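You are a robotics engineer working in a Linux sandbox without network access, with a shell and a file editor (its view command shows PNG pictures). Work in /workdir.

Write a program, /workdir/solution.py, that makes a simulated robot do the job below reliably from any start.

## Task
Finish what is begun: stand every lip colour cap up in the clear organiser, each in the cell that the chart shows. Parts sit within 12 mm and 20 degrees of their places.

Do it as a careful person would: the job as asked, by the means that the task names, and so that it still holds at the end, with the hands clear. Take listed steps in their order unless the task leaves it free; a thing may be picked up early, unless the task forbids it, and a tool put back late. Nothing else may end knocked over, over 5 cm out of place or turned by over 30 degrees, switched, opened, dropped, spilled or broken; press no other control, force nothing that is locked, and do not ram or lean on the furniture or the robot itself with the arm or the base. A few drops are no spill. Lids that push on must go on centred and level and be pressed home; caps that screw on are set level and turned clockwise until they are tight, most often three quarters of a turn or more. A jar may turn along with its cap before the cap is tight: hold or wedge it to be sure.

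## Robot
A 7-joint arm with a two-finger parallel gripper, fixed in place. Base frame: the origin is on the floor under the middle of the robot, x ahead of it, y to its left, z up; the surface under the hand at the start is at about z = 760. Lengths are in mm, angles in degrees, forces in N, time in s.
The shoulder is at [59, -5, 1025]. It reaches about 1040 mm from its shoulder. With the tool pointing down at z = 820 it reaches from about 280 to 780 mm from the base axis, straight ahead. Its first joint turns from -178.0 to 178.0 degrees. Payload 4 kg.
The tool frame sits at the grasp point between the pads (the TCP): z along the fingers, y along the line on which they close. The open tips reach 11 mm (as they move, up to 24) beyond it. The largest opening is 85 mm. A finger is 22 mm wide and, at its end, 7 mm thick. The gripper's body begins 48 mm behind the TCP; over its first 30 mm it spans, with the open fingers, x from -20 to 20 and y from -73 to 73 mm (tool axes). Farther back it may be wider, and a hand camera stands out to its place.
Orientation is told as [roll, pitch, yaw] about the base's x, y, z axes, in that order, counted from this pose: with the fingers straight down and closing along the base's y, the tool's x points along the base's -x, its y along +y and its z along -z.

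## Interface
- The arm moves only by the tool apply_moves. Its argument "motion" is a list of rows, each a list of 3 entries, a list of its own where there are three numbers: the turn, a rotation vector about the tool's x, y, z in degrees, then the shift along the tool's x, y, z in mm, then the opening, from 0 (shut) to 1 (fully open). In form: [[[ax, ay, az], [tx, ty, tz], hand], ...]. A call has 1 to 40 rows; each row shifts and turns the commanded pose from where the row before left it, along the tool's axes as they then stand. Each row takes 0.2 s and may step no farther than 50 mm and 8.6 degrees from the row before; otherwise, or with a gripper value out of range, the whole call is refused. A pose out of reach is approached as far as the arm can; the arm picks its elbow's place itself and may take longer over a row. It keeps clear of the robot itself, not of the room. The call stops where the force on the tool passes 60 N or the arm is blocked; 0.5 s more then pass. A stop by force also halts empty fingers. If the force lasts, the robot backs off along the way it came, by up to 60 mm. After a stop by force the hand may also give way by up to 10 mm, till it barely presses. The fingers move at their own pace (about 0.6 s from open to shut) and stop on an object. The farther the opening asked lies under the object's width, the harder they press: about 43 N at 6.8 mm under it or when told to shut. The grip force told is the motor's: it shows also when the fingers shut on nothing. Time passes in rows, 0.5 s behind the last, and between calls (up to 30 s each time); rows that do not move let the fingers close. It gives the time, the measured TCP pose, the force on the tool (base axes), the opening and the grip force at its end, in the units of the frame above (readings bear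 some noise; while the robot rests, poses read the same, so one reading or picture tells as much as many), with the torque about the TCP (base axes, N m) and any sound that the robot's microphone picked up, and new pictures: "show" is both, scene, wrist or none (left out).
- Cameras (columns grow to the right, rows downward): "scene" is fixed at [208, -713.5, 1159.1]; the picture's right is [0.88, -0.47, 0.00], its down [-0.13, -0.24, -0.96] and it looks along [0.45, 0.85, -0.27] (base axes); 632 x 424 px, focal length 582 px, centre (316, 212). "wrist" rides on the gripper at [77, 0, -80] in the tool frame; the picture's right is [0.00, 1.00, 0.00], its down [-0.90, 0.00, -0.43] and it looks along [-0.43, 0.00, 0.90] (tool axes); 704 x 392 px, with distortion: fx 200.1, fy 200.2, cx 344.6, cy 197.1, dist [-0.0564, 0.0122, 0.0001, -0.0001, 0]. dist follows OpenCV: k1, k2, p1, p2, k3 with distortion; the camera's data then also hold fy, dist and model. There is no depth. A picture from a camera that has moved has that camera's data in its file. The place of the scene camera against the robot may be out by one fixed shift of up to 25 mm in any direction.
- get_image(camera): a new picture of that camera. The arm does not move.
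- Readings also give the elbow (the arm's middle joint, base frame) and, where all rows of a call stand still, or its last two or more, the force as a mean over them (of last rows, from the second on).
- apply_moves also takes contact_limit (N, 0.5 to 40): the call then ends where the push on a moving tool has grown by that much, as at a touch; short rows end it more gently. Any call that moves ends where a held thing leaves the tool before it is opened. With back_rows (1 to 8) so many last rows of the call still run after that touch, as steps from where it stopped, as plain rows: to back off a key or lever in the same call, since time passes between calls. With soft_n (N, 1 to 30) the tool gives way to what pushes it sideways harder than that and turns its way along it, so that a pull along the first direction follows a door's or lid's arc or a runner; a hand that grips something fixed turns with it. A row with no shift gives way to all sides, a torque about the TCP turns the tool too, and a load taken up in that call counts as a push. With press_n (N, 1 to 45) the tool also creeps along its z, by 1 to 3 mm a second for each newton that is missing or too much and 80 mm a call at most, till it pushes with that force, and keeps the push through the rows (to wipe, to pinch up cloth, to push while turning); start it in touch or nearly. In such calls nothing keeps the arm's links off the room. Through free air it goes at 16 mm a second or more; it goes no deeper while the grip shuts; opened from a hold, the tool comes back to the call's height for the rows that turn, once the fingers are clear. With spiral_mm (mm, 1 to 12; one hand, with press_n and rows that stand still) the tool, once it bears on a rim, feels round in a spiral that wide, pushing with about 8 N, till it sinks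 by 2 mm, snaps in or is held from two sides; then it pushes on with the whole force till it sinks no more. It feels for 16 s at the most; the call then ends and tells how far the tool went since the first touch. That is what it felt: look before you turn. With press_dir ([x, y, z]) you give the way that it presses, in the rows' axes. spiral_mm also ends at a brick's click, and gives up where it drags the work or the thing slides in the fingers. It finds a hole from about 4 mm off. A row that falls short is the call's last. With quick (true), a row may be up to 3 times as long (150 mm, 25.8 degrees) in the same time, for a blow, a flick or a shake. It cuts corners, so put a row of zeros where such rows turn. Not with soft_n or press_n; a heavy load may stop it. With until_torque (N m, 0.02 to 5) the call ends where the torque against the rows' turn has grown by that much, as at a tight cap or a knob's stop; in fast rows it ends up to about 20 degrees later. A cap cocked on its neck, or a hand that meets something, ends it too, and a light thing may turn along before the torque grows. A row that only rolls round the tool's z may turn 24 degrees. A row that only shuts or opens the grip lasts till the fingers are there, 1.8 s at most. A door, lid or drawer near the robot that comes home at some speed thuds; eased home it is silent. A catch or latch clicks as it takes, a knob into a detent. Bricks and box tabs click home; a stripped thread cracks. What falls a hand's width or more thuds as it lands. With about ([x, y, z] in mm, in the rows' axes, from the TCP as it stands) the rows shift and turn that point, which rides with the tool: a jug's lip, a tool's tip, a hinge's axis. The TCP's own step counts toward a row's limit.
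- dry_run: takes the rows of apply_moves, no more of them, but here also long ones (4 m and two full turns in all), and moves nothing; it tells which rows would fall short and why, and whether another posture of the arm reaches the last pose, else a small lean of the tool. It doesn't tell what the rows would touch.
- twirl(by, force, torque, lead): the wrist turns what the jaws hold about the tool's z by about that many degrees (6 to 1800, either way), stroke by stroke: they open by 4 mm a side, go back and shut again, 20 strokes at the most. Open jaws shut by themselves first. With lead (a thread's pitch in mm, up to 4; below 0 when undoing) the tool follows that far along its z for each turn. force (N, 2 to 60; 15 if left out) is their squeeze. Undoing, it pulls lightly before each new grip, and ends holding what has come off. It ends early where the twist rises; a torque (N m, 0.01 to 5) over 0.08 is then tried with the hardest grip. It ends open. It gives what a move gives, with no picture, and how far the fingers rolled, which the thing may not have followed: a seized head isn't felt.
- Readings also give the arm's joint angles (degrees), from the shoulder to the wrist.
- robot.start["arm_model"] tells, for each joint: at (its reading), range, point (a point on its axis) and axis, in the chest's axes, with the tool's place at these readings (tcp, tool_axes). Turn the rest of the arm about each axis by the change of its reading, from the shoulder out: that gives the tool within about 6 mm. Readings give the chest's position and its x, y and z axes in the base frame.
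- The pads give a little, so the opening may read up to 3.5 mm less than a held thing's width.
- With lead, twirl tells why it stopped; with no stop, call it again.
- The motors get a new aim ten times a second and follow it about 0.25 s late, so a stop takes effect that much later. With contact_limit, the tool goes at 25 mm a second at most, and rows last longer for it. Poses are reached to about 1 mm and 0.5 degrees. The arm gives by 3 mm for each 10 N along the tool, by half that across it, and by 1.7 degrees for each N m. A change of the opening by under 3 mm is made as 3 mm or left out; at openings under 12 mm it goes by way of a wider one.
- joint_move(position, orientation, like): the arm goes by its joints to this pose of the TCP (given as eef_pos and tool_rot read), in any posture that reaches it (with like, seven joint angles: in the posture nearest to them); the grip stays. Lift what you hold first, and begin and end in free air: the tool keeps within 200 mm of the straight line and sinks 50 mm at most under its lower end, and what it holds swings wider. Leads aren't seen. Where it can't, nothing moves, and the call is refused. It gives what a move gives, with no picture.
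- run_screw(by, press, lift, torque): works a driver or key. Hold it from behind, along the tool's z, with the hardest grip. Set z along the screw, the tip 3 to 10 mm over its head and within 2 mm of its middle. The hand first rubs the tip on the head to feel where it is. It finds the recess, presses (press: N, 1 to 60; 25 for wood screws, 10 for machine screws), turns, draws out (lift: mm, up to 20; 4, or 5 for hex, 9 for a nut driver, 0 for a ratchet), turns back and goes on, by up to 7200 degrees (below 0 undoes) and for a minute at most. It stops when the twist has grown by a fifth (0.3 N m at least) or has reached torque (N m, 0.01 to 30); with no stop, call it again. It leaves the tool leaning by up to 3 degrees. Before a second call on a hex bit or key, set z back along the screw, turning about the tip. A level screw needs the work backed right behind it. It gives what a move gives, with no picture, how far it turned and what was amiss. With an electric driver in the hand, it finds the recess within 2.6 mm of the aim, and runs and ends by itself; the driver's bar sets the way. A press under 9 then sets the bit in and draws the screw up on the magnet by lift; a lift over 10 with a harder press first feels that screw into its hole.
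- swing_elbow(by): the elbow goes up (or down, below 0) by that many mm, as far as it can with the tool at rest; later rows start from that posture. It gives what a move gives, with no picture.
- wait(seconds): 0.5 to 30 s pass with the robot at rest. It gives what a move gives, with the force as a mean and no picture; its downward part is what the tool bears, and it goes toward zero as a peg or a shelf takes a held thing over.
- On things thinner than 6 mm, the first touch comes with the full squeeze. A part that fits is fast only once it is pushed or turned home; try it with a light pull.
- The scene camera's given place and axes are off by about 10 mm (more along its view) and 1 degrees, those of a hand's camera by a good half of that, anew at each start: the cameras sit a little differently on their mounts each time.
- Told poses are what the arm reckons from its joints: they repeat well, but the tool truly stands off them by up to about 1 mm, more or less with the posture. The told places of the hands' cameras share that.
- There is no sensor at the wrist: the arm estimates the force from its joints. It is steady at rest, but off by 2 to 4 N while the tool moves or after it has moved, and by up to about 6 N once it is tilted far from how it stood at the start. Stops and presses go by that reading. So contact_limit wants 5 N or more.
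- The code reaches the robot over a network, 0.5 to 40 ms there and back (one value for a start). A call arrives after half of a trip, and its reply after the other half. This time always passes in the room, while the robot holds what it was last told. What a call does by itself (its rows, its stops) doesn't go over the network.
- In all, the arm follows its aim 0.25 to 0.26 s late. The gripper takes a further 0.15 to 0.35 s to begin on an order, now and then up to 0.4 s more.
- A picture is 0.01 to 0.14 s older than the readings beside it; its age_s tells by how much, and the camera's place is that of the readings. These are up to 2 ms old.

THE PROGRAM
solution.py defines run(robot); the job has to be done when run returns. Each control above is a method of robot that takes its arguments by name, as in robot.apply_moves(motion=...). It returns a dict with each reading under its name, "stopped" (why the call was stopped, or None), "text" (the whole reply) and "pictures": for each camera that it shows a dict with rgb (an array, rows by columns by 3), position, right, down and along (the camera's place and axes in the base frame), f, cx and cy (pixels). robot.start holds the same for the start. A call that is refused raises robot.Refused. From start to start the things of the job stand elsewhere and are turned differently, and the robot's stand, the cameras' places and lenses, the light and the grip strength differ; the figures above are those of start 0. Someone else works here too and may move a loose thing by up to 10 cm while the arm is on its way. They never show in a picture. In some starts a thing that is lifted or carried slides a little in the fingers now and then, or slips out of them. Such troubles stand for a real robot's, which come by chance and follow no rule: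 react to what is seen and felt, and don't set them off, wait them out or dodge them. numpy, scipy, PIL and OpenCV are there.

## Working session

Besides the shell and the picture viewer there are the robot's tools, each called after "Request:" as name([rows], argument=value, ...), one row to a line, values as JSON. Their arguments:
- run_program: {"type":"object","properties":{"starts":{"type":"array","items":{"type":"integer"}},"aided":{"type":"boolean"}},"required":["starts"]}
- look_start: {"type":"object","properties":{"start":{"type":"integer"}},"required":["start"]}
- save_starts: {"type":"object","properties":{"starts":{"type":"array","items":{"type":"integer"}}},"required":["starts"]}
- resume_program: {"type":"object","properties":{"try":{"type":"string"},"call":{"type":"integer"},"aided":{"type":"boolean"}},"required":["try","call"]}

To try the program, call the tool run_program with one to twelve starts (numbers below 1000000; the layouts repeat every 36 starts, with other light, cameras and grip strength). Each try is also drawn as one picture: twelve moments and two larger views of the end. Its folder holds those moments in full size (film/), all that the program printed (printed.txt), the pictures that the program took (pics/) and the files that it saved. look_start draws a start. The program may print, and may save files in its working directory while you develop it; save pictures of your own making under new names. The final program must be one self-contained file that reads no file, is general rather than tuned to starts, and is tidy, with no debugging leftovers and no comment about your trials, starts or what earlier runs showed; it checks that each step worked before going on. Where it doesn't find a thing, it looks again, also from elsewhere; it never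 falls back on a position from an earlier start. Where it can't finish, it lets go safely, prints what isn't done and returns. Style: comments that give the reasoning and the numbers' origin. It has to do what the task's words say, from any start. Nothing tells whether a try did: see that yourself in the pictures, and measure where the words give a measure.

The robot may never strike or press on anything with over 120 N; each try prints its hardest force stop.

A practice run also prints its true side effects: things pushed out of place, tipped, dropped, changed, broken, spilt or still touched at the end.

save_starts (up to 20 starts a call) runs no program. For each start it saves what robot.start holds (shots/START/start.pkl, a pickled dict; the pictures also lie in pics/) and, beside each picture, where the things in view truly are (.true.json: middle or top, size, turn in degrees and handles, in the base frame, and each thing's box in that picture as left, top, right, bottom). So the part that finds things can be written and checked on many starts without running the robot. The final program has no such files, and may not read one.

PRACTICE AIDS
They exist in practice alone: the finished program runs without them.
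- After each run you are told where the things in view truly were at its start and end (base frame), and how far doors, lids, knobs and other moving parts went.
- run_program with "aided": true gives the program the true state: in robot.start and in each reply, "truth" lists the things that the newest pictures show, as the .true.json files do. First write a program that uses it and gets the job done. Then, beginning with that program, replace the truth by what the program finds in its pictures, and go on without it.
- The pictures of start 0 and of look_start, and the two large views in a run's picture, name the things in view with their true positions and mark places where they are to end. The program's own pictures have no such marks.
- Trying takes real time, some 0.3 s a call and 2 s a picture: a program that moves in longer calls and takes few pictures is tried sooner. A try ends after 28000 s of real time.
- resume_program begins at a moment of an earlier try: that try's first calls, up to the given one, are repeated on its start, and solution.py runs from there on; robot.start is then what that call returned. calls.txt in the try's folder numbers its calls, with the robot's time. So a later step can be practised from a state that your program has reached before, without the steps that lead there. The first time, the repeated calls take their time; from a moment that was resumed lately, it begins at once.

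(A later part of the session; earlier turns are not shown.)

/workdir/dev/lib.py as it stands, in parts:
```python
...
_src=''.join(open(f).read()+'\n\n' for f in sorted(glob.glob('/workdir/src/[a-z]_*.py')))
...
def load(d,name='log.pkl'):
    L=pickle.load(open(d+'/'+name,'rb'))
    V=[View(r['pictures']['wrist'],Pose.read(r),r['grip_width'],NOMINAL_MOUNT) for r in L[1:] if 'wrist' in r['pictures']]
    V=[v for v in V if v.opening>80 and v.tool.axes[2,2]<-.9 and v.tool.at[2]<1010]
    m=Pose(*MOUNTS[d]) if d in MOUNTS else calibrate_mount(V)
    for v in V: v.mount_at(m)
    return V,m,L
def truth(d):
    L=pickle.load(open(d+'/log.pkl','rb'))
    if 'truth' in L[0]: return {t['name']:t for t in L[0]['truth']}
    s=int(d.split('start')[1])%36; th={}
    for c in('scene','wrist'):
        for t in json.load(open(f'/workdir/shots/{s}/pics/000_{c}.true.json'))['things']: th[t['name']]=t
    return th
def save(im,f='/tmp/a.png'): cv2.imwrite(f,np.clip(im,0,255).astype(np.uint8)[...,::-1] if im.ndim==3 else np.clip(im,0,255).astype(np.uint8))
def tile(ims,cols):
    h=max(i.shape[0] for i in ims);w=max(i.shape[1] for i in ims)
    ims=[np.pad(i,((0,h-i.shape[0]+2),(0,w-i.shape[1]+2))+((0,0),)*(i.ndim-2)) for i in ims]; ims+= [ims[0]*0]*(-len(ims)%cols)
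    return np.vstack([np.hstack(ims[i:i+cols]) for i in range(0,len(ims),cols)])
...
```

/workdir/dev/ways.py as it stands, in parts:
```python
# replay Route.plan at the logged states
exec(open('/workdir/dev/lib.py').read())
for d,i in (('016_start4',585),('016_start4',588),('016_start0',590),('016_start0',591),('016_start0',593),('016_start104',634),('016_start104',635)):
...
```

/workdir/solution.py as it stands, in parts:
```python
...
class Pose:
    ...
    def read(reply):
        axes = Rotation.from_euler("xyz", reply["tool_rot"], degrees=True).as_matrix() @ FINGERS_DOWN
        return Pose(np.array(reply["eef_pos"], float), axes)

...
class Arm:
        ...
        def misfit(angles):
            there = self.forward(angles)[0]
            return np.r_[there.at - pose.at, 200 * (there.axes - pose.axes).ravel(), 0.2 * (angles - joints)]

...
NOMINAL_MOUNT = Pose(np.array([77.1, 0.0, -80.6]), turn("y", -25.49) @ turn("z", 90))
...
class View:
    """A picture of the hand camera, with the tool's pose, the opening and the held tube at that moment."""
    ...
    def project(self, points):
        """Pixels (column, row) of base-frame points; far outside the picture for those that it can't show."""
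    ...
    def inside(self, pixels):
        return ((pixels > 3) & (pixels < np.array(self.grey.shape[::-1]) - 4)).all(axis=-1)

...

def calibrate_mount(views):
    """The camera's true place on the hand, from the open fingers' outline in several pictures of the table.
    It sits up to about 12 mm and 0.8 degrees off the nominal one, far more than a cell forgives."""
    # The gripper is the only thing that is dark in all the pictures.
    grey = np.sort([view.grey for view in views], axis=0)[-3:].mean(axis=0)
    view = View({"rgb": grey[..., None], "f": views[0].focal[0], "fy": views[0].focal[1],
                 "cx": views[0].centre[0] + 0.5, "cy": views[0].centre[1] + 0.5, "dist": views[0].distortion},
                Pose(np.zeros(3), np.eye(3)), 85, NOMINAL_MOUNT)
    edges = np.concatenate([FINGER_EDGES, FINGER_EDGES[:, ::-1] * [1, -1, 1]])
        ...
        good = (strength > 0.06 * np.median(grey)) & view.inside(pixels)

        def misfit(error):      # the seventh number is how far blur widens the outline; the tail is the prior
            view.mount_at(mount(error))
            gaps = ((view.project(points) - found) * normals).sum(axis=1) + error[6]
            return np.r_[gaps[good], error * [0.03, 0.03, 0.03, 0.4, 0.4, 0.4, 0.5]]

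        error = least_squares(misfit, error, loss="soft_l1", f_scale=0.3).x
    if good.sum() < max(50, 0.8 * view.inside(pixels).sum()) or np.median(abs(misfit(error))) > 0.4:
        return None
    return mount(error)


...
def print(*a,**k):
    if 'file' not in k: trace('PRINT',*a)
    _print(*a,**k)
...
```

Request:
run_program(starts=[109,110,111,113,114,115,116,117,118,119,120,122], aided=true)

```text
start 109: the program ran to its end; ended at 848 s after 384 calls; force stops 0; side effects: none; picture: runs/020_start109/film.png
truly, at the start (base frame, mm): clear lipstick organiser middle [747.0, 14.0, 791.0], turned -91.0 degrees; black lipstick middle [580.0, 79.0, 770.0], turned -179.0 degrees; pale pink lemon-print lip gloss middle [661.0, 9.0, 769.0], turned 76.0 degrees; lilac-cap lip gloss middle [669.0, -117.0, 769.0], turned 22.0 degrees; peach lemon-print lip gloss middle [748.0, -141.0, 769.0], turned -97.0 degrees; square pink lipstick middle [721.0, -157.0, 771.0], turned -98.0 degrees; gold-cap lip gloss middle [776.0, -197.0, 768.0], turned -79.0 degrees; crusted cream lip oil middle [733.0, 231.0, 768.0], turned 81.0 degrees; silver-cap lip gloss middle [688.0, -68.0, 768.0], turned 24.0 degrees; purple lip cream middle [611.0, -125.0, 768.0], turned -26.0 degrees; coral and pink lip tint middle [670.0, 65.0, 768.0], turned -161.0 degrees; flower-cap lip gloss middle [656.0, 51.0, 767.0], turned 15.0 degrees; red-striped lip tint middle [681.0, -96.0, 769.0], turned 24.0 degrees; crusted white lip tint middle [737.0, 212.0, 766.0], turned 82.0 degrees; clear pink lip gloss middle [759.0, -94.0, 768.0], turned -96.0 degrees; short pink black-cap lip gloss middle [722.0, 174.0, 768.0], turned 83.0 degrees
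truly, at the end (base frame, mm): clear lipstick organiser middle [747.0, 14.0, 791.0], turned -91.0 degrees; black lipstick middle [580.0, 79.0, 770.0], turned -179.0 degrees; pale pink lemon-print lip gloss middle [661.0, 9.0, 769.0], turned 76.0 degrees; lilac-cap lip gloss middle [669.0, -117.0, 769.0], turned 22.0 degrees; peach lemon-print lip gloss middle [748.0, -141.0, 769.0], turned -97.0 degrees; square pink lipstick middle [721.0, -157.0, 771.0], turned -98.0 degrees; gold-cap lip gloss middle [776.0, -197.0, 768.0], turned -79.0 degrees; crusted cream lip oil middle [733.0, 231.0, 768.0], turned 81.0 degrees; silver-cap lip gloss middle [688.0, -68.0, 768.0], turned 24.0 degrees; purple lip cream middle [611.0, -125.0, 768.0], turned -26.0 degrees; coral and pink lip tint middle [670.0, 65.0, 768.0], turned -161.0 degrees; flower-cap lip gloss middle [656.0, 51.0, 767.0], turned 15.0 degrees; red-striped lip tint middle [681.0, -96.0, 769.0], turned 24.0 degrees; crusted white lip tint middle [737.0, 212.0, 766.0], turned 82.0 degrees; clear pink lip gloss middle [759.0, -94.0, 768.0], turned -96.0 degrees; short pink black-cap lip gloss middle [722.0, 174.0, 768.0], turned 83.0 degrees
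era does not show the fingers clearly.
Looking again: the hand camera does not show the fingers clearly.
Looking again: the hand camera does not show the fingers clearly.
Looking again: the hand camera does not show the fingers clearly.
Looking again: the hand camera does not show the fingers clearly.
Looking again: the hand camera does not show the fingers clearly.
Looking again: the hand camera does not show the fingers clearly.
Looking again: the hand camera does not show the fingers clearly.
Looking again: the hand camera does not show the fingers clearly.
Looking again: the hand camera does not show the fingers clearly.
Looking again: the hand camera does not show the fingers clearly.
Looking again: the hand camera does not show the fingers clearly.
Looking again: the hand camera does not show the fingers clearly.
Looking again: the hand camera does not show the fingers clearly.
Looking again: the hand camera does not show the fingers clearly.
Looking again: the hand camera does not show the fingers clearly.
Looking again: the hand camera does not show the fingers clearly.
Looking again: the hand camera does not show the fingers clearly.
Looking again: the hand camera does not show the fingers clearly.
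Looking again: the hand camera does not show the fingers clearly.
Looking again: the hand camera does not show the fingers clearly.
Looking again: the hand camera does not show the fingers clearly.
Looking again: the hand camera does not show the fingers clearly.
Looking again: the hand camera does not show the fingers clearly.
Looking again: the hand camera does not show the fingers clearly.
Looking again: the hand camera does not show the fingers clearly.
Looking again: the hand camera does not show the fingers clearly.
Looking again: the hand camera does not show the fingers clearly.
Looking again: the hand camera does not show the fingers clearly.
Looking again: the hand camera does not show the fingers clearly.
Looking again: the hand camera does not show the fingers clearly.
Looking again: the hand camera does not show the fingers clearly.
Not seen standing in its cell: square silver; square beige; tulip top; slim red; slim black; all orange; slim white, crusted; long, all pink; short, black cap; long, black cap; dark red, grey cap; mauve, pink cap; cream, crusted; red, silver cap; all purple; coral and pink; flowers on the cap; red stripes; black lipstick; pale pink, lemon; lilac cap, no lemon; peach, lemon; square pink lipstick; brown, gold cap

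start 110: the program ran to its end; ended at 1458 s after 580 calls; force stops 0; side effects: none; picture: runs/020_start110/film.png
truly, at the start (base frame, mm): clear lipstick organiser middle [723.0, 60.0, 791.0], turned -91.0 degrees; black lipstick middle [513.0, 134.0, 770.0], turned -154.0 degrees; pale pink lemon-print lip gloss middle [611.0, 59.0, 769.0], turned 76.0 degrees; lilac-cap lip gloss middle [619.0, -67.0, 769.0], turned 22.0 degrees; peach lemon-print lip gloss middle [699.0, -91.0, 769.0], turned -97.0 degrees; square pink lipstick middle [625.0, -122.0, 771.0], turned -102.0 degrees; gold-cap lip gloss middle [792.0, -123.0, 768.0], turned -83.0 degrees; crusted cream lip oil middle [683.0, 281.0, 768.0], turned 81.0 degrees; silver-cap lip gloss middle [638.0, -18.0, 768.0], turned 24.0 degrees; purple lip cream middle [554.0, -33.0, 768.0], turned 6.0 degrees; coral and pink lip tint middle [620.0, 115.0, 768.0], turned -161.0 degrees; flower-cap lip gloss middle [606.0, 101.0, 767.0], turned 15.0 degrees; red-striped lip tint middle [631.0, -46.0, 769.0], turned 24.0 degrees; crusted white lip tint middle [687.0, 262.0, 766.0], turned 82.0 degrees; clear pink lip gloss middle [709.0, -44.0, 768.0], turned -96.0 degrees; short pink black-cap lip gloss middle [672.0, 224.0, 768.0], turned 83.0 degrees
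truly, at the end (base frame, mm): clear lipstick organiser middle [723.0, 61.0, 791.0], turned -91.0 degrees; black lipstick middle [687.0, 124.0, 776.0], turned -115.0 degrees; pale pink lemon-print lip gloss middle [687.0, 99.0, 786.0], turned -113.0 degrees; lilac-cap lip gloss middle [686.0, 73.0, 788.0], turned -92.0 degrees; peach lemon-print lip gloss middle [686.0, 48.0, 788.0], turned -120.0 degrees; square pink lipstick middle [685.0, 22.0, 776.0], turned -91.0 degrees; gold-cap lip gloss middle [685.0, -2.0, 789.0], turned -91.0 degrees; crusted cream lip oil middle [711.0, 123.0, 796.0], turned -2.0 degrees; purple lip cream middle [711.0, 74.0, 808.0], turned -131.0 degrees; coral and pink lip tint middle [711.0, 48.0, 807.0], turned -167.0 degrees; crusted white lip tint middle [736.0, 123.0, 813.0], turned -91.0 degrees; clear pink lip gloss middle [735.0, 99.0, 823.0], turned -92.0 degrees; frosted-cap lip tint middle [735.0, 25.0, 824.0], turned -104.0 degrees; pink-cap lip gloss middle [736.0, -5.0, 825.0], turned -92.0 degrees; square silver lip gloss middle [761.0, 122.0, 829.0], turned -91.0 degrees; square beige lip gloss middle [762.0, 98.0, 831.0], turned -91.0 degrees
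Looking again: long, black cap was hemmed in.
Looking again: cream, crusted is out of reach.
Looking again: flowers on the cap is no longer where it was.
All lip colours stand in their cells.

start 111: the program ran to its end; ended at 1378 s after 550 calls; force stops 0; side effects: none; picture: runs/020_start111/film.png
truly, at the start (base frame, mm): clear lipstick organiser middle [697.0, -36.0, 791.0], turned -91.0 degrees; black lipstick middle [512.0, -17.0, 770.0], turned -165.0 degrees; pale pink lemon-print lip gloss middle [611.0, -41.0, 769.0], turned 76.0 degrees; lilac-cap lip gloss middle [619.0, -167.0, 769.0], turned 22.0 degrees; peach lemon-print lip gloss middle [698.0, -191.0, 769.0], turned -97.0 degrees; square pink lipstick middle [609.0, -240.0, 771.0], turned -89.0 degrees; gold-cap lip gloss middle [778.0, -240.0, 768.0], turned -98.0 degrees; crusted cream lip oil middle [683.0, 181.0, 768.0], turned 81.0 degrees; silver-cap lip gloss middle [638.0, -118.0, 768.0], turned 24.0 degrees; purple lip cream middle [567.0, -179.0, 768.0], turned -1.0 degrees; coral and pink lip tint middle [620.0, 15.0, 768.0], turned -161.0 degrees; flower-cap lip gloss middle [606.0, 1.0, 767.0], turned 15.0 degrees; red-striped lip tint middle [631.0, -146.0, 769.0], turned 24.0 degrees; crusted white lip tint middle [687.0, 162.0, 766.0], turned 82.0 degrees; clear pink lip gloss middle [709.0, -144.0, 768.0], turned -96.0 degrees; short pink black-cap lip gloss middle [672.0, 124.0, 768.0], turned 83.0 degrees
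truly, at the end (base frame, mm): clear lipstick organiser middle [698.0, -36.0, 791.0], turned -91.0 degrees; black lipstick middle [661.0, 28.0, 776.0], turned -114.0 degrees; pale pink lemon-print lip gloss middle [662.0, 1.0, 786.0], turned -89.0 degrees; lilac-cap lip gloss middle [661.0, -22.0, 788.0], turned -92.0 degrees; peach lemon-print lip gloss middle [662.0, -49.0, 788.0], turned -101.0 degrees; square pink lipstick middle [661.0, -74.0, 776.0], turned -91.0 degrees; gold-cap lip gloss middle [660.0, -99.0, 789.0], turned -92.0 degrees; silver-cap lip gloss middle [687.0, 4.0, 803.0], turned -113.0 degrees; purple lip cream middle [687.0, -24.0, 808.0], turned -130.0 degrees; coral and pink lip tint middle [689.0, -52.0, 807.0], turned -74.0 degrees; flower-cap lip gloss middle [686.0, -73.0, 804.0], turned -92.0 degrees; red-striped lip tint middle [685.0, -100.0, 789.0], turned -99.0 degrees; clear pink lip gloss middle [713.0, 2.0, 823.0], turned -90.0 degrees; long red black-cap lip gloss middle [711.0, -48.0, 813.0], turned -91.0 degrees; frosted-cap lip tint middle [710.0, -72.0, 824.0], turned -92.0 degrees; pink-cap lip gloss middle [711.0, -103.0, 825.0], turned -91.0 degrees
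Looking again: long, black cap was hemmed in.
All lip colours stand in their cells.

start 113: the program ran to its end; ended at 1565 s after 630 calls; force stops 0; side effects: none; picture: runs/020_start113/film.png
truly, at the start (base frame, mm): clear lipstick organiser middle [697.0, -36.0, 791.0], turned -91.0 degrees; black lipstick middle [545.0, 72.0, 770.0], turned -173.0 degrees; pale pink lemon-print lip gloss middle [611.0, -41.0, 769.0], turned 76.0 degrees; lilac-cap lip gloss middle [619.0, -167.0, 769.0], turned 23.0 degrees; peach lemon-print lip gloss middle [699.0, -190.0, 769.0], turned -97.0 degrees; square pink lipstick middle [598.0, -231.0, 771.0], turned -98.0 degrees; gold-cap lip gloss middle [729.0, -256.0, 768.0], turned -70.0 degrees; crusted cream lip oil middle [683.0, 181.0, 768.0], turned 81.0 degrees; silver-cap lip gloss middle [638.0, -118.0, 768.0], turned 24.0 degrees; purple lip cream middle [558.0, -142.0, 768.0], turned -26.0 degrees; coral and pink lip tint middle [620.0, 15.0, 768.0], turned -161.0 degrees; flower-cap lip gloss middle [606.0, 2.0, 767.0], turned 16.0 degrees; red-striped lip tint middle [631.0, -145.0, 769.0], turned 24.0 degrees; crusted white lip tint middle [687.0, 162.0, 766.0], turned 82.0 degrees; clear pink lip gloss middle [709.0, -144.0, 768.0], turned -96.0 degrees; short pink black-cap lip gloss middle [672.0, 125.0, 768.0], turned 83.0 degrees
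truly, at the end (base frame, mm): clear lipstick organiser middle [705.0, -30.0, 791.0], turned -90.0 degrees; black lipstick middle [668.0, 34.0, 776.0], turned -112.0 degrees; pale pink lemon-print lip gloss middle [669.0, 8.0, 786.0], turned -90.0 degrees; lilac-cap lip gloss middle [668.0, -17.0, 788.0], turned -90.0 degrees; peach lemon-print lip gloss middle [668.0, -42.0, 788.0], turned -108.0 degrees; square pink lipstick middle [668.0, -68.0, 776.0], turned -91.0 degrees; gold-cap lip gloss middle [668.0, -91.0, 789.0], turned -90.0 degrees; crusted cream lip oil middle [693.0, 33.0, 796.0], turned 153.0 degrees; silver-cap lip gloss middle [693.0, 11.0, 803.0], turned -93.0 degrees; purple lip cream middle [692.0, -18.0, 808.0], turned -140.0 degrees; coral and pink lip tint middle [693.0, -42.0, 807.0], turned -91.0 degrees; crusted white lip tint middle [718.0, 33.0, 813.0], turned 107.0 degrees; clear pink lip gloss middle [718.0, 7.0, 823.0], turned -88.0 degrees; frosted-cap lip tint middle [717.0, -65.0, 824.0], turned -89.0 degrees; square silver lip gloss middle [742.0, 33.0, 829.0], turned -90.0 degrees; square beige lip gloss middle [742.0, 8.0, 831.0], turned -90.0 degrees
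Looking again: long, black cap was hemmed in.
Looking again: long, black cap was hemmed in.
Looking again: red stripes was hemmed in.
All lip colours stand in their cells.

start 114: the program ran to its end; ended at 2167 s after 908 calls; force stops 0; side effects: none; picture: runs/020_start114/film.png
truly, at the start (base frame, mm): clear lipstick organiser middle [479.0, -33.0, 791.0], turned -92.0 degrees; pale pink lemon-print lip gloss middle [611.0, -91.0, 769.0], turned 76.0 degrees; lilac-cap lip gloss middle [549.0, -192.0, 769.0], turned 1.0 degrees; peach lemon-print lip gloss middle [721.0, -258.0, 769.0], turned -103.0 degrees; square pink lipstick middle [593.0, -287.0, 771.0], turned -95.0 degrees; gold-cap lip gloss middle [716.0, -307.0, 768.0], turned -92.0 degrees; crusted cream lip oil middle [683.0, 131.0, 768.0], turned 81.0 degrees; silver-cap lip gloss middle [638.0, -168.0, 768.0], turned 24.0 degrees; purple lip cream middle [701.0, -75.0, 768.0], turned 14.0 degrees; coral and pink lip tint middle [620.0, -35.0, 768.0], turned -161.0 degrees; flower-cap lip gloss middle [606.0, -48.0, 767.0], turned 16.0 degrees; red-striped lip tint middle [631.0, -195.0, 769.0], turned 24.0 degrees; crusted white lip tint middle [687.0, 112.0, 766.0], turned 82.0 degrees; clear pink lip gloss middle [790.0, -142.0, 768.0], turned -75.0 degrees; short pink black-cap lip gloss middle [672.0, 75.0, 768.0], turned 83.0 degrees; long red black-cap lip gloss middle [690.0, 89.0, 768.0], turned 83.0 degrees
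truly, at the end (base frame, mm): clear lipstick organiser middle [478.0, -34.0, 791.0], turned -92.0 degrees; black lipstick middle [443.0, 30.0, 776.0], turned -114.0 degrees; pale pink lemon-print lip gloss middle [442.0, 5.0, 786.0], turned -99.0 degrees; lilac-cap lip gloss middle [442.0, -20.0, 788.0], turned -93.0 degrees; peach lemon-print lip gloss middle [442.0, -47.0, 788.0], turned -110.0 degrees; square pink lipstick middle [440.0, -71.0, 776.0], turned -92.0 degrees; gold-cap lip gloss middle [440.0, -98.0, 789.0], turned -92.0 degrees; crusted cream lip oil middle [468.0, 30.0, 796.0], turned 20.0 degrees; silver-cap lip gloss middle [468.0, 6.0, 803.0], turned -95.0 degrees; purple lip cream middle [467.0, -19.0, 808.0], turned -132.0 degrees; coral and pink lip tint middle [466.0, -48.0, 807.0], turned -110.0 degrees; flower-cap lip gloss middle [467.0, -75.0, 804.0], turned -91.0 degrees; red-striped lip tint middle [464.0, -97.0, 789.0], turned -62.0 degrees; crusted white lip tint middle [493.0, 29.0, 813.0], turned -92.0 degrees; clear pink lip gloss middle [491.0, 0.0, 823.0], turned -91.0 degrees; long red black-cap lip gloss middle [492.0, -46.0, 813.0], turned -92.0 degrees
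Looking again: long, black cap was hemmed in.
Looking again: red stripes was hemmed in.
Looking again: red stripes is not in sight.
Looking again: red stripes is out of reach.
Looking again: the organiser is not in sight.
Looking again: red stripes is out of reach.
Looking again: red stripes is out of reach.
Looking again: the organiser is not in sight.
Looking again: red stripes is out of reach.
Looking again: red stripes is out of reach.
Looking again: the organiser is not in sight.
Looking again: red stripes is out of reach.
Looking again: red stripes is out of reach.
Looking again: the organiser is not in sight.
Not seen standing in its cell: red stripes

start 115: the program ran to its end; ended at 1555 s after 613 calls; force stops 0; side effects: none; picture: runs/020_start115/film.png
truly, at the start (base frame, mm): clear lipstick organiser middle [735.0, -92.0, 791.0], turned -90.0 degrees; black lipstick middle [519.0, -53.0, 770.0], turned -170.0 degrees; pale pink lemon-print lip gloss middle [611.0, -91.0, 769.0], turned 76.0 degrees; lilac-cap lip gloss middle [619.0, -217.0, 769.0], turned 22.0 degrees; peach lemon-print lip gloss middle [698.0, -241.0, 769.0], turned -97.0 degrees; square pink lipstick middle [589.0, -283.0, 771.0], turned -103.0 degrees; gold-cap lip gloss middle [801.0, -273.0, 768.0], turned -91.0 degrees; crusted cream lip oil middle [689.0, 132.0, 768.0], turned 80.0 degrees; silver-cap lip gloss middle [638.0, -168.0, 768.0], turned 24.0 degrees; purple lip cream middle [547.0, -190.0, 768.0], turned 0.0 degrees; coral and pink lip tint middle [620.0, -35.0, 768.0], turned -161.0 degrees; flower-cap lip gloss middle [606.0, -49.0, 767.0], turned 15.0 degrees; red-striped lip tint middle [631.0, -196.0, 769.0], turned 24.0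 degrees; crusted white lip tint middle [687.0, 112.0, 766.0], turned 82.0 degrees; clear pink lip gloss middle [709.0, -194.0, 768.0], turned -96.0 degrees; short pink black-cap lip gloss middle [672.0, 74.0, 768.0], turned 83.0 degrees
truly, at the end (base frame, mm): clear lipstick organiser middle [735.0, -92.0, 791.0], turned -90.0 degrees; black lipstick middle [698.0, -31.0, 776.0], turned -106.0 degrees; pale pink lemon-print lip gloss middle [698.0, -54.0, 786.0], turned -93.0 degrees; lilac-cap lip gloss middle [698.0, -80.0, 788.0], turned -92.0 degrees; peach lemon-print lip gloss middle [698.0, -105.0, 788.0], turned -119.0 degrees; square pink lipstick middle [697.0, -130.0, 776.0], turned -89.0 degrees; gold-cap lip gloss middle [697.0, -154.0, 789.0], turned -91.0 degrees; silver-cap lip gloss middle [722.0, -52.0, 803.0], turned -61.0 degrees; purple lip cream middle [723.0, -78.0, 808.0], turned -131.0 degrees; red-striped lip tint middle [722.0, -155.0, 789.0], turned -95.0 degrees; frosted-cap lip tint middle [748.0, -128.0, 824.0], turned 48.0 degrees; pink-cap lip gloss middle [748.0, -156.0, 825.0], turned -92.0 degrees; square beige lip gloss middle [772.0, -55.0, 831.0], turned -90.0 degrees; tulip-top lip gloss middle [772.0, -80.0, 831.0], turned -90.0 degrees; slim black lip gloss middle [772.0, -130.0, 832.0], turned -90.0 degrees; orange lip gloss middle [772.0, -155.0, 832.0], turned -90.0 degrees
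Looking again: short, black cap was hemmed in.
Looking again: long, black cap was hemmed in.
Looking again: long, black cap was hemmed in.
Looking again: slim white, crusted was hemmed in.
All lip colours stand in their cells.

start 116: the program ran to its end; ended at 854 s after 384 calls; force stops 0; side effects: none; picture: runs/020_start116/film.png
truly, at the start (base frame, mm): clear lipstick organiser middle [697.0, 64.0, 791.0], turned -91.0 degrees; black lipstick middle [517.0, 40.0, 770.0], turned -174.0 degrees; pale pink lemon-print lip gloss middle [611.0, 59.0, 769.0], turned 76.0 degrees; lilac-cap lip gloss middle [619.0, -67.0, 769.0], turned 23.0 degrees; peach lemon-print lip gloss middle [699.0, -90.0, 769.0], turned -97.0 degrees; square pink lipstick middle [664.0, -151.0, 771.0], turned -96.0 degrees; gold-cap lip gloss middle [784.0, -164.0, 768.0], turned -88.0 degrees; crusted cream lip oil middle [683.0, 281.0, 768.0], turned 81.0 degrees; silver-cap lip gloss middle [638.0, -18.0, 768.0], turned 24.0 degrees; purple lip cream middle [581.0, -23.0, 768.0], turned -13.0 degrees; coral and pink lip tint middle [620.0, 115.0, 768.0], turned -161.0 degrees; flower-cap lip gloss middle [606.0, 102.0, 767.0], turned 16.0 degrees; red-striped lip tint middle [631.0, -45.0, 769.0], turned 24.0 degrees; crusted white lip tint middle [687.0, 262.0, 766.0], turned 82.0 degrees; clear pink lip gloss middle [709.0, -44.0, 768.0], turned -96.0 degrees; short pink black-cap lip gloss middle [672.0, 225.0, 768.0], turned 83.0 degrees
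truly, at the end (base frame, mm): clear lipstick organiser middle [697.0, 64.0, 791.0], turned -91.0 degrees; black lipstick middle [517.0, 40.0, 770.0], turned -174.0 degrees; pale pink lemon-print lip gloss middle [611.0, 59.0, 769.0], turned 76.0 degrees; lilac-cap lip gloss middle [619.0, -67.0, 769.0], turned 23.0 degrees; peach lemon-print lip gloss middle [699.0, -90.0, 769.0], turned -97.0 degrees; square pink lipstick middle [664.0, -151.0, 771.0], turned -96.0 degrees; gold-cap lip gloss middle [784.0, -164.0, 768.0], turned -88.0 degrees; crusted cream lip oil middle [683.0, 281.0, 768.0], turned 81.0 degrees; silver-cap lip gloss middle [638.0, -18.0, 768.0], turned 24.0 degrees; purple lip cream middle [581.0, -23.0, 768.0], turned -13.0 degrees; coral and pink lip tint middle [620.0, 115.0, 768.0], turned -161.0 degrees; flower-cap lip gloss middle [606.0, 102.0, 767.0], turned 16.0 degrees; red-striped lip tint middle [631.0, -45.0, 769.0], turned 24.0 degrees; crusted white lip tint middle [687.0, 262.0, 766.0], turned 82.0 degrees; clear pink lip gloss middle [709.0, -44.0, 768.0], turned -96.0 degrees; short pink black-cap lip gloss middle [672.0, 225.0, 768.0], turned 83.0 degrees
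era does not show the fingers clearly.
Looking again: the hand camera does not show the fingers clearly.
Looking again: the hand camera does not show the fingers clearly.
Looking again: the hand camera does not show the fingers clearly.
Looking again: the hand camera does not show the fingers clearly.
Looking again: the hand camera does not show the fingers clearly.
Looking again: the hand camera does not show the fingers clearly.
Looking again: the hand camera does not show the fingers clearly.
Looking again: the hand camera does not show the fingers clearly.
Looking again: the hand camera does not show the fingers clearly.
Looking again: the hand camera does not show the fingers clearly.
Looking again: the hand camera does not show the fingers clearly.
Looking again: the hand camera does not show the fingers clearly.
Looking again: the hand camera does not show the fingers clearly.
Looking again: the hand camera does not show the fingers clearly.
Looking again: the hand camera does not show the fingers clearly.
Looking again: the hand camera does not show the fingers clearly.
Looking again: the hand camera does not show the fingers clearly.
Looking again: the hand camera does not show the fingers clearly.
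Looking again: the hand camera does not show the fingers clearly.
Looking again: the hand camera does not show the fingers clearly.
Looking again: the hand camera does not show the fingers clearly.
Looking again: the hand camera does not show the fingers clearly.
Looking again: the hand camera does not show the fingers clearly.
Looking again: the hand camera does not show the fingers clearly.
Looking again: the hand camera does not show the fingers clearly.
Looking again: the hand camera does not show the fingers clearly.
Looking again: the hand camera does not show the fingers clearly.
Looking again: the hand camera does not show the fingers clearly.
Looking again: the hand camera does not show the fingers clearly.
Looking again: the hand camera does not show the fingers clearly.
Looking again: the hand camera does not show the fingers clearly.
Not seen standing in its cell: square silver; square beige; tulip top; slim red; slim black; all orange; slim white, crusted; long, all pink; short, black cap; long, black cap; dark red, grey cap; mauve, pink cap; cream, crusted; red, silver cap; all purple; coral and pink; flowers on the cap; red stripes; black lipstick; pale pink, lemon; lilac cap, no lemon; peach, lemon; square pink lipstick; brown, gold cap

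start 117: the program ran to its end; ended at 1696 s after 678 calls; force stops 0; side effects: none; picture: runs/020_start117/film.png
truly, at the start (base frame, mm): clear lipstick organiser middle [697.0, -36.0, 791.0], turned -91.0 degrees; black lipstick middle [537.0, 1.0, 770.0], turned 177.0 degrees; pale pink lemon-print lip gloss middle [611.0, -41.0, 769.0], turned 76.0 degrees; lilac-cap lip gloss middle [623.0, -199.0, 769.0], turned 17.0 degrees; peach lemon-print lip gloss middle [698.0, -191.0, 769.0], turned -97.0 degrees; square pink lipstick middle [671.0, -207.0, 771.0], turned -98.0 degrees; gold-cap lip gloss middle [707.0, -260.0, 768.0], turned -80.0 degrees; crusted cream lip oil middle [683.0, 181.0, 768.0], turned 81.0 degrees; silver-cap lip gloss middle [638.0, -118.0, 768.0], turned 24.0 degrees; purple lip cream middle [581.0, -123.0, 768.0], turned -13.0 degrees; coral and pink lip tint middle [620.0, 15.0, 768.0], turned -161.0 degrees; flower-cap lip gloss middle [606.0, 2.0, 767.0], turned 19.0 degrees; red-striped lip tint middle [631.0, -146.0, 769.0], turned 24.0 degrees; crusted white lip tint middle [687.0, 162.0, 766.0], turned 82.0 degrees; clear pink lip gloss middle [709.0, -144.0, 768.0], turned -96.0 degrees; short pink black-cap lip gloss middle [672.0, 124.0, 768.0], turned 83.0 degrees
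truly, at the end (base frame, mm): clear lipstick organiser middle [707.0, -34.0, 791.0], turned -88.0 degrees; black lipstick middle [668.0, 27.0, 776.0], turned -110.0 degrees; pale pink lemon-print lip gloss middle [669.0, 3.0, 786.0], turned -54.0 degrees; lilac-cap lip gloss middle [669.0, -23.0, 788.0], turned -87.0 degrees; peach lemon-print lip gloss middle [670.0, -46.0, 788.0], turned -113.0 degrees; square pink lipstick middle [671.0, -73.0, 776.0], turned -90.0 degrees; gold-cap lip gloss middle [672.0, -97.0, 789.0], turned -88.0 degrees; crusted cream lip oil middle [691.0, 28.0, 796.0], turned 162.0 degrees; silver-cap lip gloss middle [693.0, 7.0, 803.0], turned -90.0 degrees; purple lip cream middle [694.0, -23.0, 808.0], turned -128.0 degrees; coral and pink lip tint middle [694.0, -48.0, 807.0], turned -121.0 degrees; crusted white lip tint middle [717.0, 29.0, 813.0], turned -177.0 degrees; clear pink lip gloss middle [718.0, 4.0, 823.0], turned -88.0 degrees; long red black-cap lip gloss middle [720.0, -45.0, 813.0], turned -96.0 degrees; frosted-cap lip tint middle [720.0, -69.0, 824.0], turned -59.0 degrees; pink-cap lip gloss middle [720.0, -99.0, 825.0], turned -90.0 degrees
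Looking again: long, black cap was hemmed in.
Looking again: short, black cap is no longer where it was.
Looking again: short, black cap was hemmed in.
Looking again: red stripes was hemmed in.
Looking again: red stripes was hemmed in.
Looking again: red stripes was hemmed in.
Looking again: coral and pink was hemmed in.
Looking again: coral and pink was hemmed in.
All lip colours stand in their cells.

start 118: the program ran to its end; ended at 1442 s after 585 calls; force stops 0; side effects: none; picture: runs/020_start118/film.png
truly, at the start (base frame, mm): clear lipstick organiser middle [697.0, -36.0, 791.0], turned -91.0 degrees; black lipstick middle [542.0, 48.0, 770.0], turned -171.0 degrees; pale pink lemon-print lip gloss middle [611.0, -41.0, 769.0], turned 76.0 degrees; lilac-cap lip gloss middle [604.0, -202.0, 769.0], turned -3.0 degrees; peach lemon-print lip gloss middle [698.0, -191.0, 769.0], turned -97.0 degrees; square pink lipstick middle [663.0, -239.0, 771.0], turned -81.0 degrees; gold-cap lip gloss middle [801.0, -222.0, 768.0], turned -115.0 degrees; crusted cream lip oil middle [683.0, 181.0, 768.0], turned 81.0 degrees; silver-cap lip gloss middle [638.0, -118.0, 768.0], turned 24.0 degrees; purple lip cream middle [535.0, -99.0, 768.0], turned 8.0 degrees; coral and pink lip tint middle [620.0, 15.0, 768.0], turned -161.0 degrees; flower-cap lip gloss middle [606.0, 1.0, 767.0], turned 15.0 degrees; red-striped lip tint middle [631.0, -146.0, 769.0], turned 24.0 degrees; crusted white lip tint middle [687.0, 162.0, 766.0], turned 82.0 degrees; clear pink lip gloss middle [709.0, -144.0, 768.0], turned -96.0 degrees; short pink black-cap lip gloss middle [672.0, 124.0, 768.0], turned 83.0 degrees
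truly, at the end (base frame, mm): clear lipstick organiser middle [697.0, -36.0, 791.0], turned -91.0 degrees; black lipstick middle [661.0, 27.0, 776.0], turned -112.0 degrees; pale pink lemon-print lip gloss middle [661.0, 1.0, 786.0], turned -84.0 degrees; lilac-cap lip gloss middle [660.0, -22.0, 788.0], turned -92.0 degrees; peach lemon-print lip gloss middle [659.0, -48.0, 788.0], turned -108.0 degrees; square pink lipstick middle [658.0, -72.0, 776.0], turned -89.0 degrees; gold-cap lip gloss middle [659.0, -98.0, 789.0], turned -90.0 degrees; crusted cream lip oil middle [686.0, 26.0, 796.0], turned 141.0 degrees; silver-cap lip gloss middle [685.0, 2.0, 803.0], turned -32.0 degrees; purple lip cream middle [684.0, -24.0, 808.0], turned -143.0 degrees; coral and pink lip tint middle [683.0, -49.0, 807.0], turned -131.0 degrees; crusted white lip tint middle [712.0, 26.0, 813.0], turned -90.0 degrees; clear pink lip gloss middle [710.0, 4.0, 823.0], turned -35.0 degrees; frosted-cap lip tint middle [709.0, -73.0, 824.0], turned -90.0 degrees; pink-cap lip gloss middle [709.0, -103.0, 825.0], turned -93.0 degrees; square silver lip gloss middle [736.0, 25.0, 829.0], turned -91.0 degrees
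Looking again: long, black cap was hemmed in.
Looking again: long, all pink slipped out of the fingers.
Looking again: red, silver cap slipped out of the fingers.
Looking again: red stripes slipped out of the fingers.
All lip colours stand in their cells.

start 119: the program ran to its end; ended at 1598 s after 645 calls; force stops 0; side effects: none; picture: runs/020_start119/film.png
truly, at the start (base frame, mm): clear lipstick organiser middle [713.0, -38.0, 791.0], turned -92.0 degrees; black lipstick middle [543.0, 23.0, 770.0], turned 180.0 degrees; pale pink lemon-print lip gloss middle [611.0, -41.0, 769.0], turned 76.0 degrees; lilac-cap lip gloss middle [517.0, -91.0, 769.0], turned 40.0 degrees; peach lemon-print lip gloss middle [698.0, -191.0, 769.0], turned -97.0 degrees; square pink lipstick middle [630.0, -229.0, 771.0], turned -107.0 degrees; gold-cap lip gloss middle [735.0, -250.0, 768.0], turned -85.0 degrees; crusted cream lip oil middle [683.0, 181.0, 768.0], turned 81.0 degrees; silver-cap lip gloss middle [638.0, -118.0, 768.0], turned 24.0 degrees; purple lip cream middle [572.0, -128.0, 768.0], turned -6.0 degrees; coral and pink lip tint middle [620.0, 15.0, 768.0], turned -161.0 degrees; flower-cap lip gloss middle [606.0, 1.0, 767.0], turned 15.0 degrees; red-striped lip tint middle [631.0, -146.0, 769.0], turned 24.0 degrees; crusted white lip tint middle [687.0, 162.0, 766.0], turned 82.0 degrees; clear pink lip gloss middle [709.0, -144.0, 768.0], turned -96.0 degrees; short pink black-cap lip gloss middle [672.0, 124.0, 768.0], turned 83.0 degrees
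truly, at the end (base frame, mm): clear lipstick organiser middle [716.0, -37.0, 791.0], turned -93.0 degrees; black lipstick middle [683.0, 27.0, 776.0], turned -111.0 degrees; pale pink lemon-print lip gloss middle [681.0, 2.0, 786.0], turned -92.0 degrees; lilac-cap lip gloss middle [680.0, -23.0, 788.0], turned -94.0 degrees; peach lemon-print lip gloss middle [679.0, -48.0, 788.0], turned -113.0 degrees; square pink lipstick middle [677.0, -73.0, 776.0], turned -94.0 degrees; gold-cap lip gloss middle [676.0, -98.0, 789.0], turned -92.0 degrees; crusted cream lip oil middle [707.0, 25.0, 796.0], turned 154.0 degrees; purple lip cream middle [704.0, -26.0, 808.0], turned -133.0 degrees; coral and pink lip tint middle [704.0, -49.0, 807.0], turned 125.0 degrees; crusted white lip tint middle [731.0, 24.0, 813.0], turned -23.0 degrees; clear pink lip gloss middle [730.0, -1.0, 823.0], turned -91.0 degrees; square silver lip gloss middle [756.0, 23.0, 829.0], turned -93.0 degrees; tulip-top lip gloss middle [754.0, -27.0, 831.0], turned -93.0 degrees; purple lip cream cap middle [704.0, -26.0, 829.0], turned -133.0 degrees; silver-cap lip gloss cap middle [707.0, 4.0, 830.0], turned -35.0 degrees
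Looking again: square beige slipped out of the fingers.
Looking again: long, black cap was hemmed in.
Looking again: long, black cap was hemmed in.
Looking again: mauve, pink cap slipped out of the fingers.
Looking again: red stripes was hemmed in.
Looking again: coral and pink slipped out of the fingers.
All lip colours stand in their cells.

start 120: the program ran to its end; ended at 1439 s after 583 calls; force stops 0; side effects: none; picture: runs/020_start120/film.png
truly, at the start (base frame, mm): clear lipstick organiser middle [697.0, 14.0, 791.0], turned -91.0 degrees; black lipstick middle [534.0, 43.0, 770.0], turned 156.0 degrees; pale pink lemon-print lip gloss middle [611.0, 9.0, 769.0], turned 76.0 degrees; lilac-cap lip gloss middle [619.0, -117.0, 769.0], turned 23.0 degrees; peach lemon-print lip gloss middle [766.0, -174.0, 769.0], turned -80.0 degrees; square pink lipstick middle [671.0, -157.0, 771.0], turned -98.0 degrees; gold-cap lip gloss middle [648.0, -194.0, 768.0], turned -101.0 degrees; crusted cream lip oil middle [683.0, 231.0, 768.0], turned 81.0 degrees; silver-cap lip gloss middle [638.0, -68.0, 768.0], turned 24.0 degrees; purple lip cream middle [564.0, -121.0, 768.0], turned 24.0 degrees; coral and pink lip tint middle [620.0, 65.0, 768.0], turned -161.0 degrees; flower-cap lip gloss middle [606.0, 52.0, 767.0], turned 16.0 degrees; red-striped lip tint middle [631.0, -95.0, 769.0], turned 24.0 degrees; crusted white lip tint middle [687.0, 212.0, 766.0], turned 82.0 degrees; clear pink lip gloss middle [709.0, -94.0, 768.0], turned -96.0 degrees; short pink black-cap lip gloss middle [672.0, 175.0, 768.0], turned 83.0 degrees
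truly, at the end (base frame, mm): clear lipstick organiser middle [697.0, 14.0, 791.0], turned -91.0 degrees; black lipstick middle [662.0, 78.0, 776.0], turned -111.0 degrees; pale pink lemon-print lip gloss middle [661.0, 54.0, 786.0], turned -93.0 degrees; lilac-cap lip gloss middle [661.0, 27.0, 788.0], turned 89.0 degrees; peach lemon-print lip gloss middle [659.0, 2.0, 788.0], turned -131.0 degrees; square pink lipstick middle [658.0, -23.0, 776.0], turned -92.0 degrees; gold-cap lip gloss middle [658.0, -48.0, 789.0], turned -101.0 degrees; silver-cap lip gloss middle [685.0, 54.0, 803.0], turned -100.0 degrees; purple lip cream middle [685.0, 27.0, 808.0], turned -146.0 degrees; coral and pink lip tint middle [684.0, 2.0, 807.0], turned -92.0 degrees; flower-cap lip gloss middle [684.0, -25.0, 804.0], turned -92.0 degrees; red-striped lip tint middle [684.0, -48.0, 789.0], turned 35.0 degrees; clear pink lip gloss middle [710.0, 52.0, 823.0], turned -94.0 degrees; frosted-cap lip tint middle [710.0, -21.0, 824.0], turned -92.0 degrees; pink-cap lip gloss middle [708.0, -53.0, 825.0], turned -81.0 degrees; square silver lip gloss middle [736.0, 75.0, 829.0], turned -91.0 degrees
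Looking again: long, black cap was hemmed in.
Looking again: lilac cap, no lemon slipped out of the fingers.
Looking again: red stripes is no longer where it was.
Looking again: lilac cap, no lemon slipped out of the fingers.
All lip colours stand in their cells.

start 122: the program ran to its end; ended at 1493 s after 595 calls; force stops 0; side effects: none; picture: runs/020_start122/film.png
truly, at the start (base frame, mm): clear lipstick organiser middle [697.0, -36.0, 791.0], turned -91.0 degrees; black lipstick middle [516.0, 43.0, 770.0], turned -161.0 degrees; pale pink lemon-print lip gloss middle [611.0, -41.0, 769.0], turned 76.0 degrees; lilac-cap lip gloss middle [625.0, -223.0, 769.0], turned 13.0 degrees; peach lemon-print lip gloss middle [698.0, -191.0, 769.0], turned -97.0 degrees; square pink lipstick middle [671.0, -207.0, 771.0], turned -98.0 degrees; gold-cap lip gloss middle [688.0, -255.0, 768.0], turned -85.0 degrees; crusted cream lip oil middle [683.0, 181.0, 768.0], turned 81.0 degrees; silver-cap lip gloss middle [638.0, -118.0, 768.0], turned 24.0 degrees; purple lip cream middle [557.0, -127.0, 768.0], turned -9.0 degrees; coral and pink lip tint middle [620.0, 15.0, 768.0], turned -161.0 degrees; flower-cap lip gloss middle [606.0, 1.0, 767.0], turned 15.0 degrees; red-striped lip tint middle [631.0, -146.0, 769.0], turned 24.0 degrees; crusted white lip tint middle [576.0, 171.0, 766.0], turned 96.0 degrees; clear pink lip gloss middle [709.0, -144.0, 768.0], turned -96.0 degrees; short pink black-cap lip gloss middle [562.0, 100.0, 768.0], turned 82.0 degrees
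truly, at the end (base frame, mm): clear lipstick organiser middle [710.0, -32.0, 791.0], turned -98.0 degrees; black lipstick middle [682.0, 35.0, 776.0], turned -115.0 degrees; pale pink lemon-print lip gloss middle [680.0, 11.0, 786.0], turned 139.0 degrees; lilac-cap lip gloss middle [675.0, -14.0, 788.0], turned -100.0 degrees; peach lemon-print lip gloss middle [670.0, -38.0, 788.0], turned -134.0 degrees; square pink lipstick middle [668.0, -65.0, 776.0], turned -99.0 degrees; gold-cap lip gloss middle [664.0, -88.0, 789.0], turned -98.0 degrees; purple lip cream middle [700.0, -17.0, 808.0], turned 146.0 degrees; coral and pink lip tint middle [695.0, -43.0, 807.0], turned 172.0 degrees; flower-cap lip gloss middle [691.0, -67.0, 804.0], turned -99.0 degrees; red-striped lip tint middle [688.0, -93.0, 789.0], turned -97.0 degrees; crusted white lip tint middle [730.0, 27.0, 813.0], turned -77.0 degrees; clear pink lip gloss middle [726.0, 2.0, 823.0], turned -97.0 degrees; frosted-cap lip tint middle [717.0, -72.0, 824.0], turned -97.0 degrees; pink-cap lip gloss middle [714.0, -97.0, 825.0], turned -99.0 degrees; square silver lip gloss middle [755.0, 24.0, 829.0], turned -98.0 degrees
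Looking again: red stripes is no longer where it was.
Looking again: pale pink, lemon looks like another from close by.
Looking again: pale pink, lemon is not in sight.
All lip colours stand in their cells.
```

```bash
cd /workdir; cp solution.py /tmp/sol_020.py; cat > /tmp/v.py <<'E'
exec(open('/workdir/dev/lib.py').read())
src=_src[_src.index('def calibrate_mount'):]; src=src[:src.index('\n\n\n')].replace("    if good.sum() <","    DBG.update(locals()); DBG['med']=np.median(abs(misfit(error)))\n    if good.sum() <"); DBG={}; exec(src)
ims=[]
for d in sorted(glob.glob('runs/02[0]_*')+glob.glob('runs/016_*')):
    L,_=pickle.load(open(d+'/log.pkl','rb')); P=[r for r in L[1:] if 'wrist' in r['pictures']][:7]
    V=[View({**r['pictures']['wrist'],'rgb':cv2.imdecode(r['pictures']['wrist']['rgb'],1)},Pose.read(r),85,NOMINAL_MOUNT) for r in P]
    m=calibrate_mount(V); D=DBG; print(d[5:],m is not None,D['good'].sum(),D['view'].inside(D['pixels']).sum(),'%.2f'%D['med'],D['error'],'grey %.0f'%np.median(D['grey']),V[0].focal[0].round())
    if m is None:
        im=cv2.resize(np.dstack([np.sqrt(D['grey']/255)*255]*3).astype(np.uint8),None,fx=2,fy=2,interpolation=cv2.INTER_CUBIC)
        for p,g in zip(D['view'].project(D['points']),D['good']): cv2.circle(im,tuple((p*2+.5).round().astype(int)),2,(0,255,0) if g else (255,0,0),-1)
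        ims.append(im[380:,100:1300])
save(tile(ims,1))
E
OMP_NUM_THREADS=1 python /tmp/v.py
```

```text
016_start0 True 120 120 0.05 [-5.81 -1.9   5.71  0.16 -0.23  0.18 -0.04] grey 190 200.0
016_start103 True 130 130 0.07 [ 3.76 -8.23 -4.91 -0.3  -0.39  0.36 -0.12] grey 152 200.0
016_start104 True 144 144 0.04 [ -2.13   1.14 -10.47  -0.26  -0.39  -0.01  -0.06] grey 140 200.0
016_start105 True 141 141 0.06 [-0.33  6.29  2.37 -0.23 -0.45 -0.39 -0.14] grey 138 200.0
016_start13 True 117 117 0.05 [ 2.41 -5.36  4.06 -0.59  0.12  0.3  -0.15] grey 104 200.0
016_start19 True 140 143 0.05 [ 9.05  2.83 -3.63 -0.5  -0.06 -0.68 -0.14] grey 129 200.0
016_start20 True 144 144 0.04 [ -2.18  -0.63 -11.32  -0.01   0.03  -0.33  -0.11] grey 130 200.0
016_start4 True 127 127 0.05 [-3.67 -1.08  2.84 -0.06  0.73  0.43 -0.02] grey 141 200.0
020_start109 False 129 138 0.81 [-0. -0.  0.  0. -0.  0. -0.] grey 121 200.0
020_start110 True 144 144 0.06 [ 0.67  6.1  -4.34  0.11 -0.69 -0.23 -0.26] grey 136 200.0
020_start111 True 131 132 0.05 [ 4.02  1.79  3.97 -0.38  0.27 -0.08  0.11] grey 121 200.0
020_start113 True 115 115 0.05 [-2.39 -2.5   5.85  0.18  0.2  -0.6   0.03] grey 111 200.0
020_start114 True 142 142 0.05 [ 5.35  1.46 -4.16 -0.05 -0.43 -0.43 -0.14] grey 141 200.0
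020_start115 True 123 124 0.06 [-3.84 -0.19  4.96 -0.13  0.52  0.02 -0.13] grey 158 200.0
020_start116 False 126 138 0.85 [-0. -0. -0.  0. -0.  0. -0.] grey 128 200.0
020_start117 True 143 143 0.04 [-0.13  3.49 -3.49  0.04 -0.87 -0.14  0.07] grey 126 200.0
020_start118 True 86 86 0.06 [ 3.93 -2.61  8.39 -0.02 -0.17  0.17 -0.04] grey 121 200.0
020_start119 True 135 135 0.06 [-6.08 -1.2   0.04 -0.32  0.39 -0.51 -0.24] grey 121 200.0
020_start120 True 144 144 0.05 [ 2.3   1.26 -7.73  0.29 -0.32 -0.11  0.07] grey 126 200.0
020_start122 True 136 140 0.06 [-6.15  5.45  3.4  -0.08 -0.28  0.72  0.07] grey 128 200.0
```

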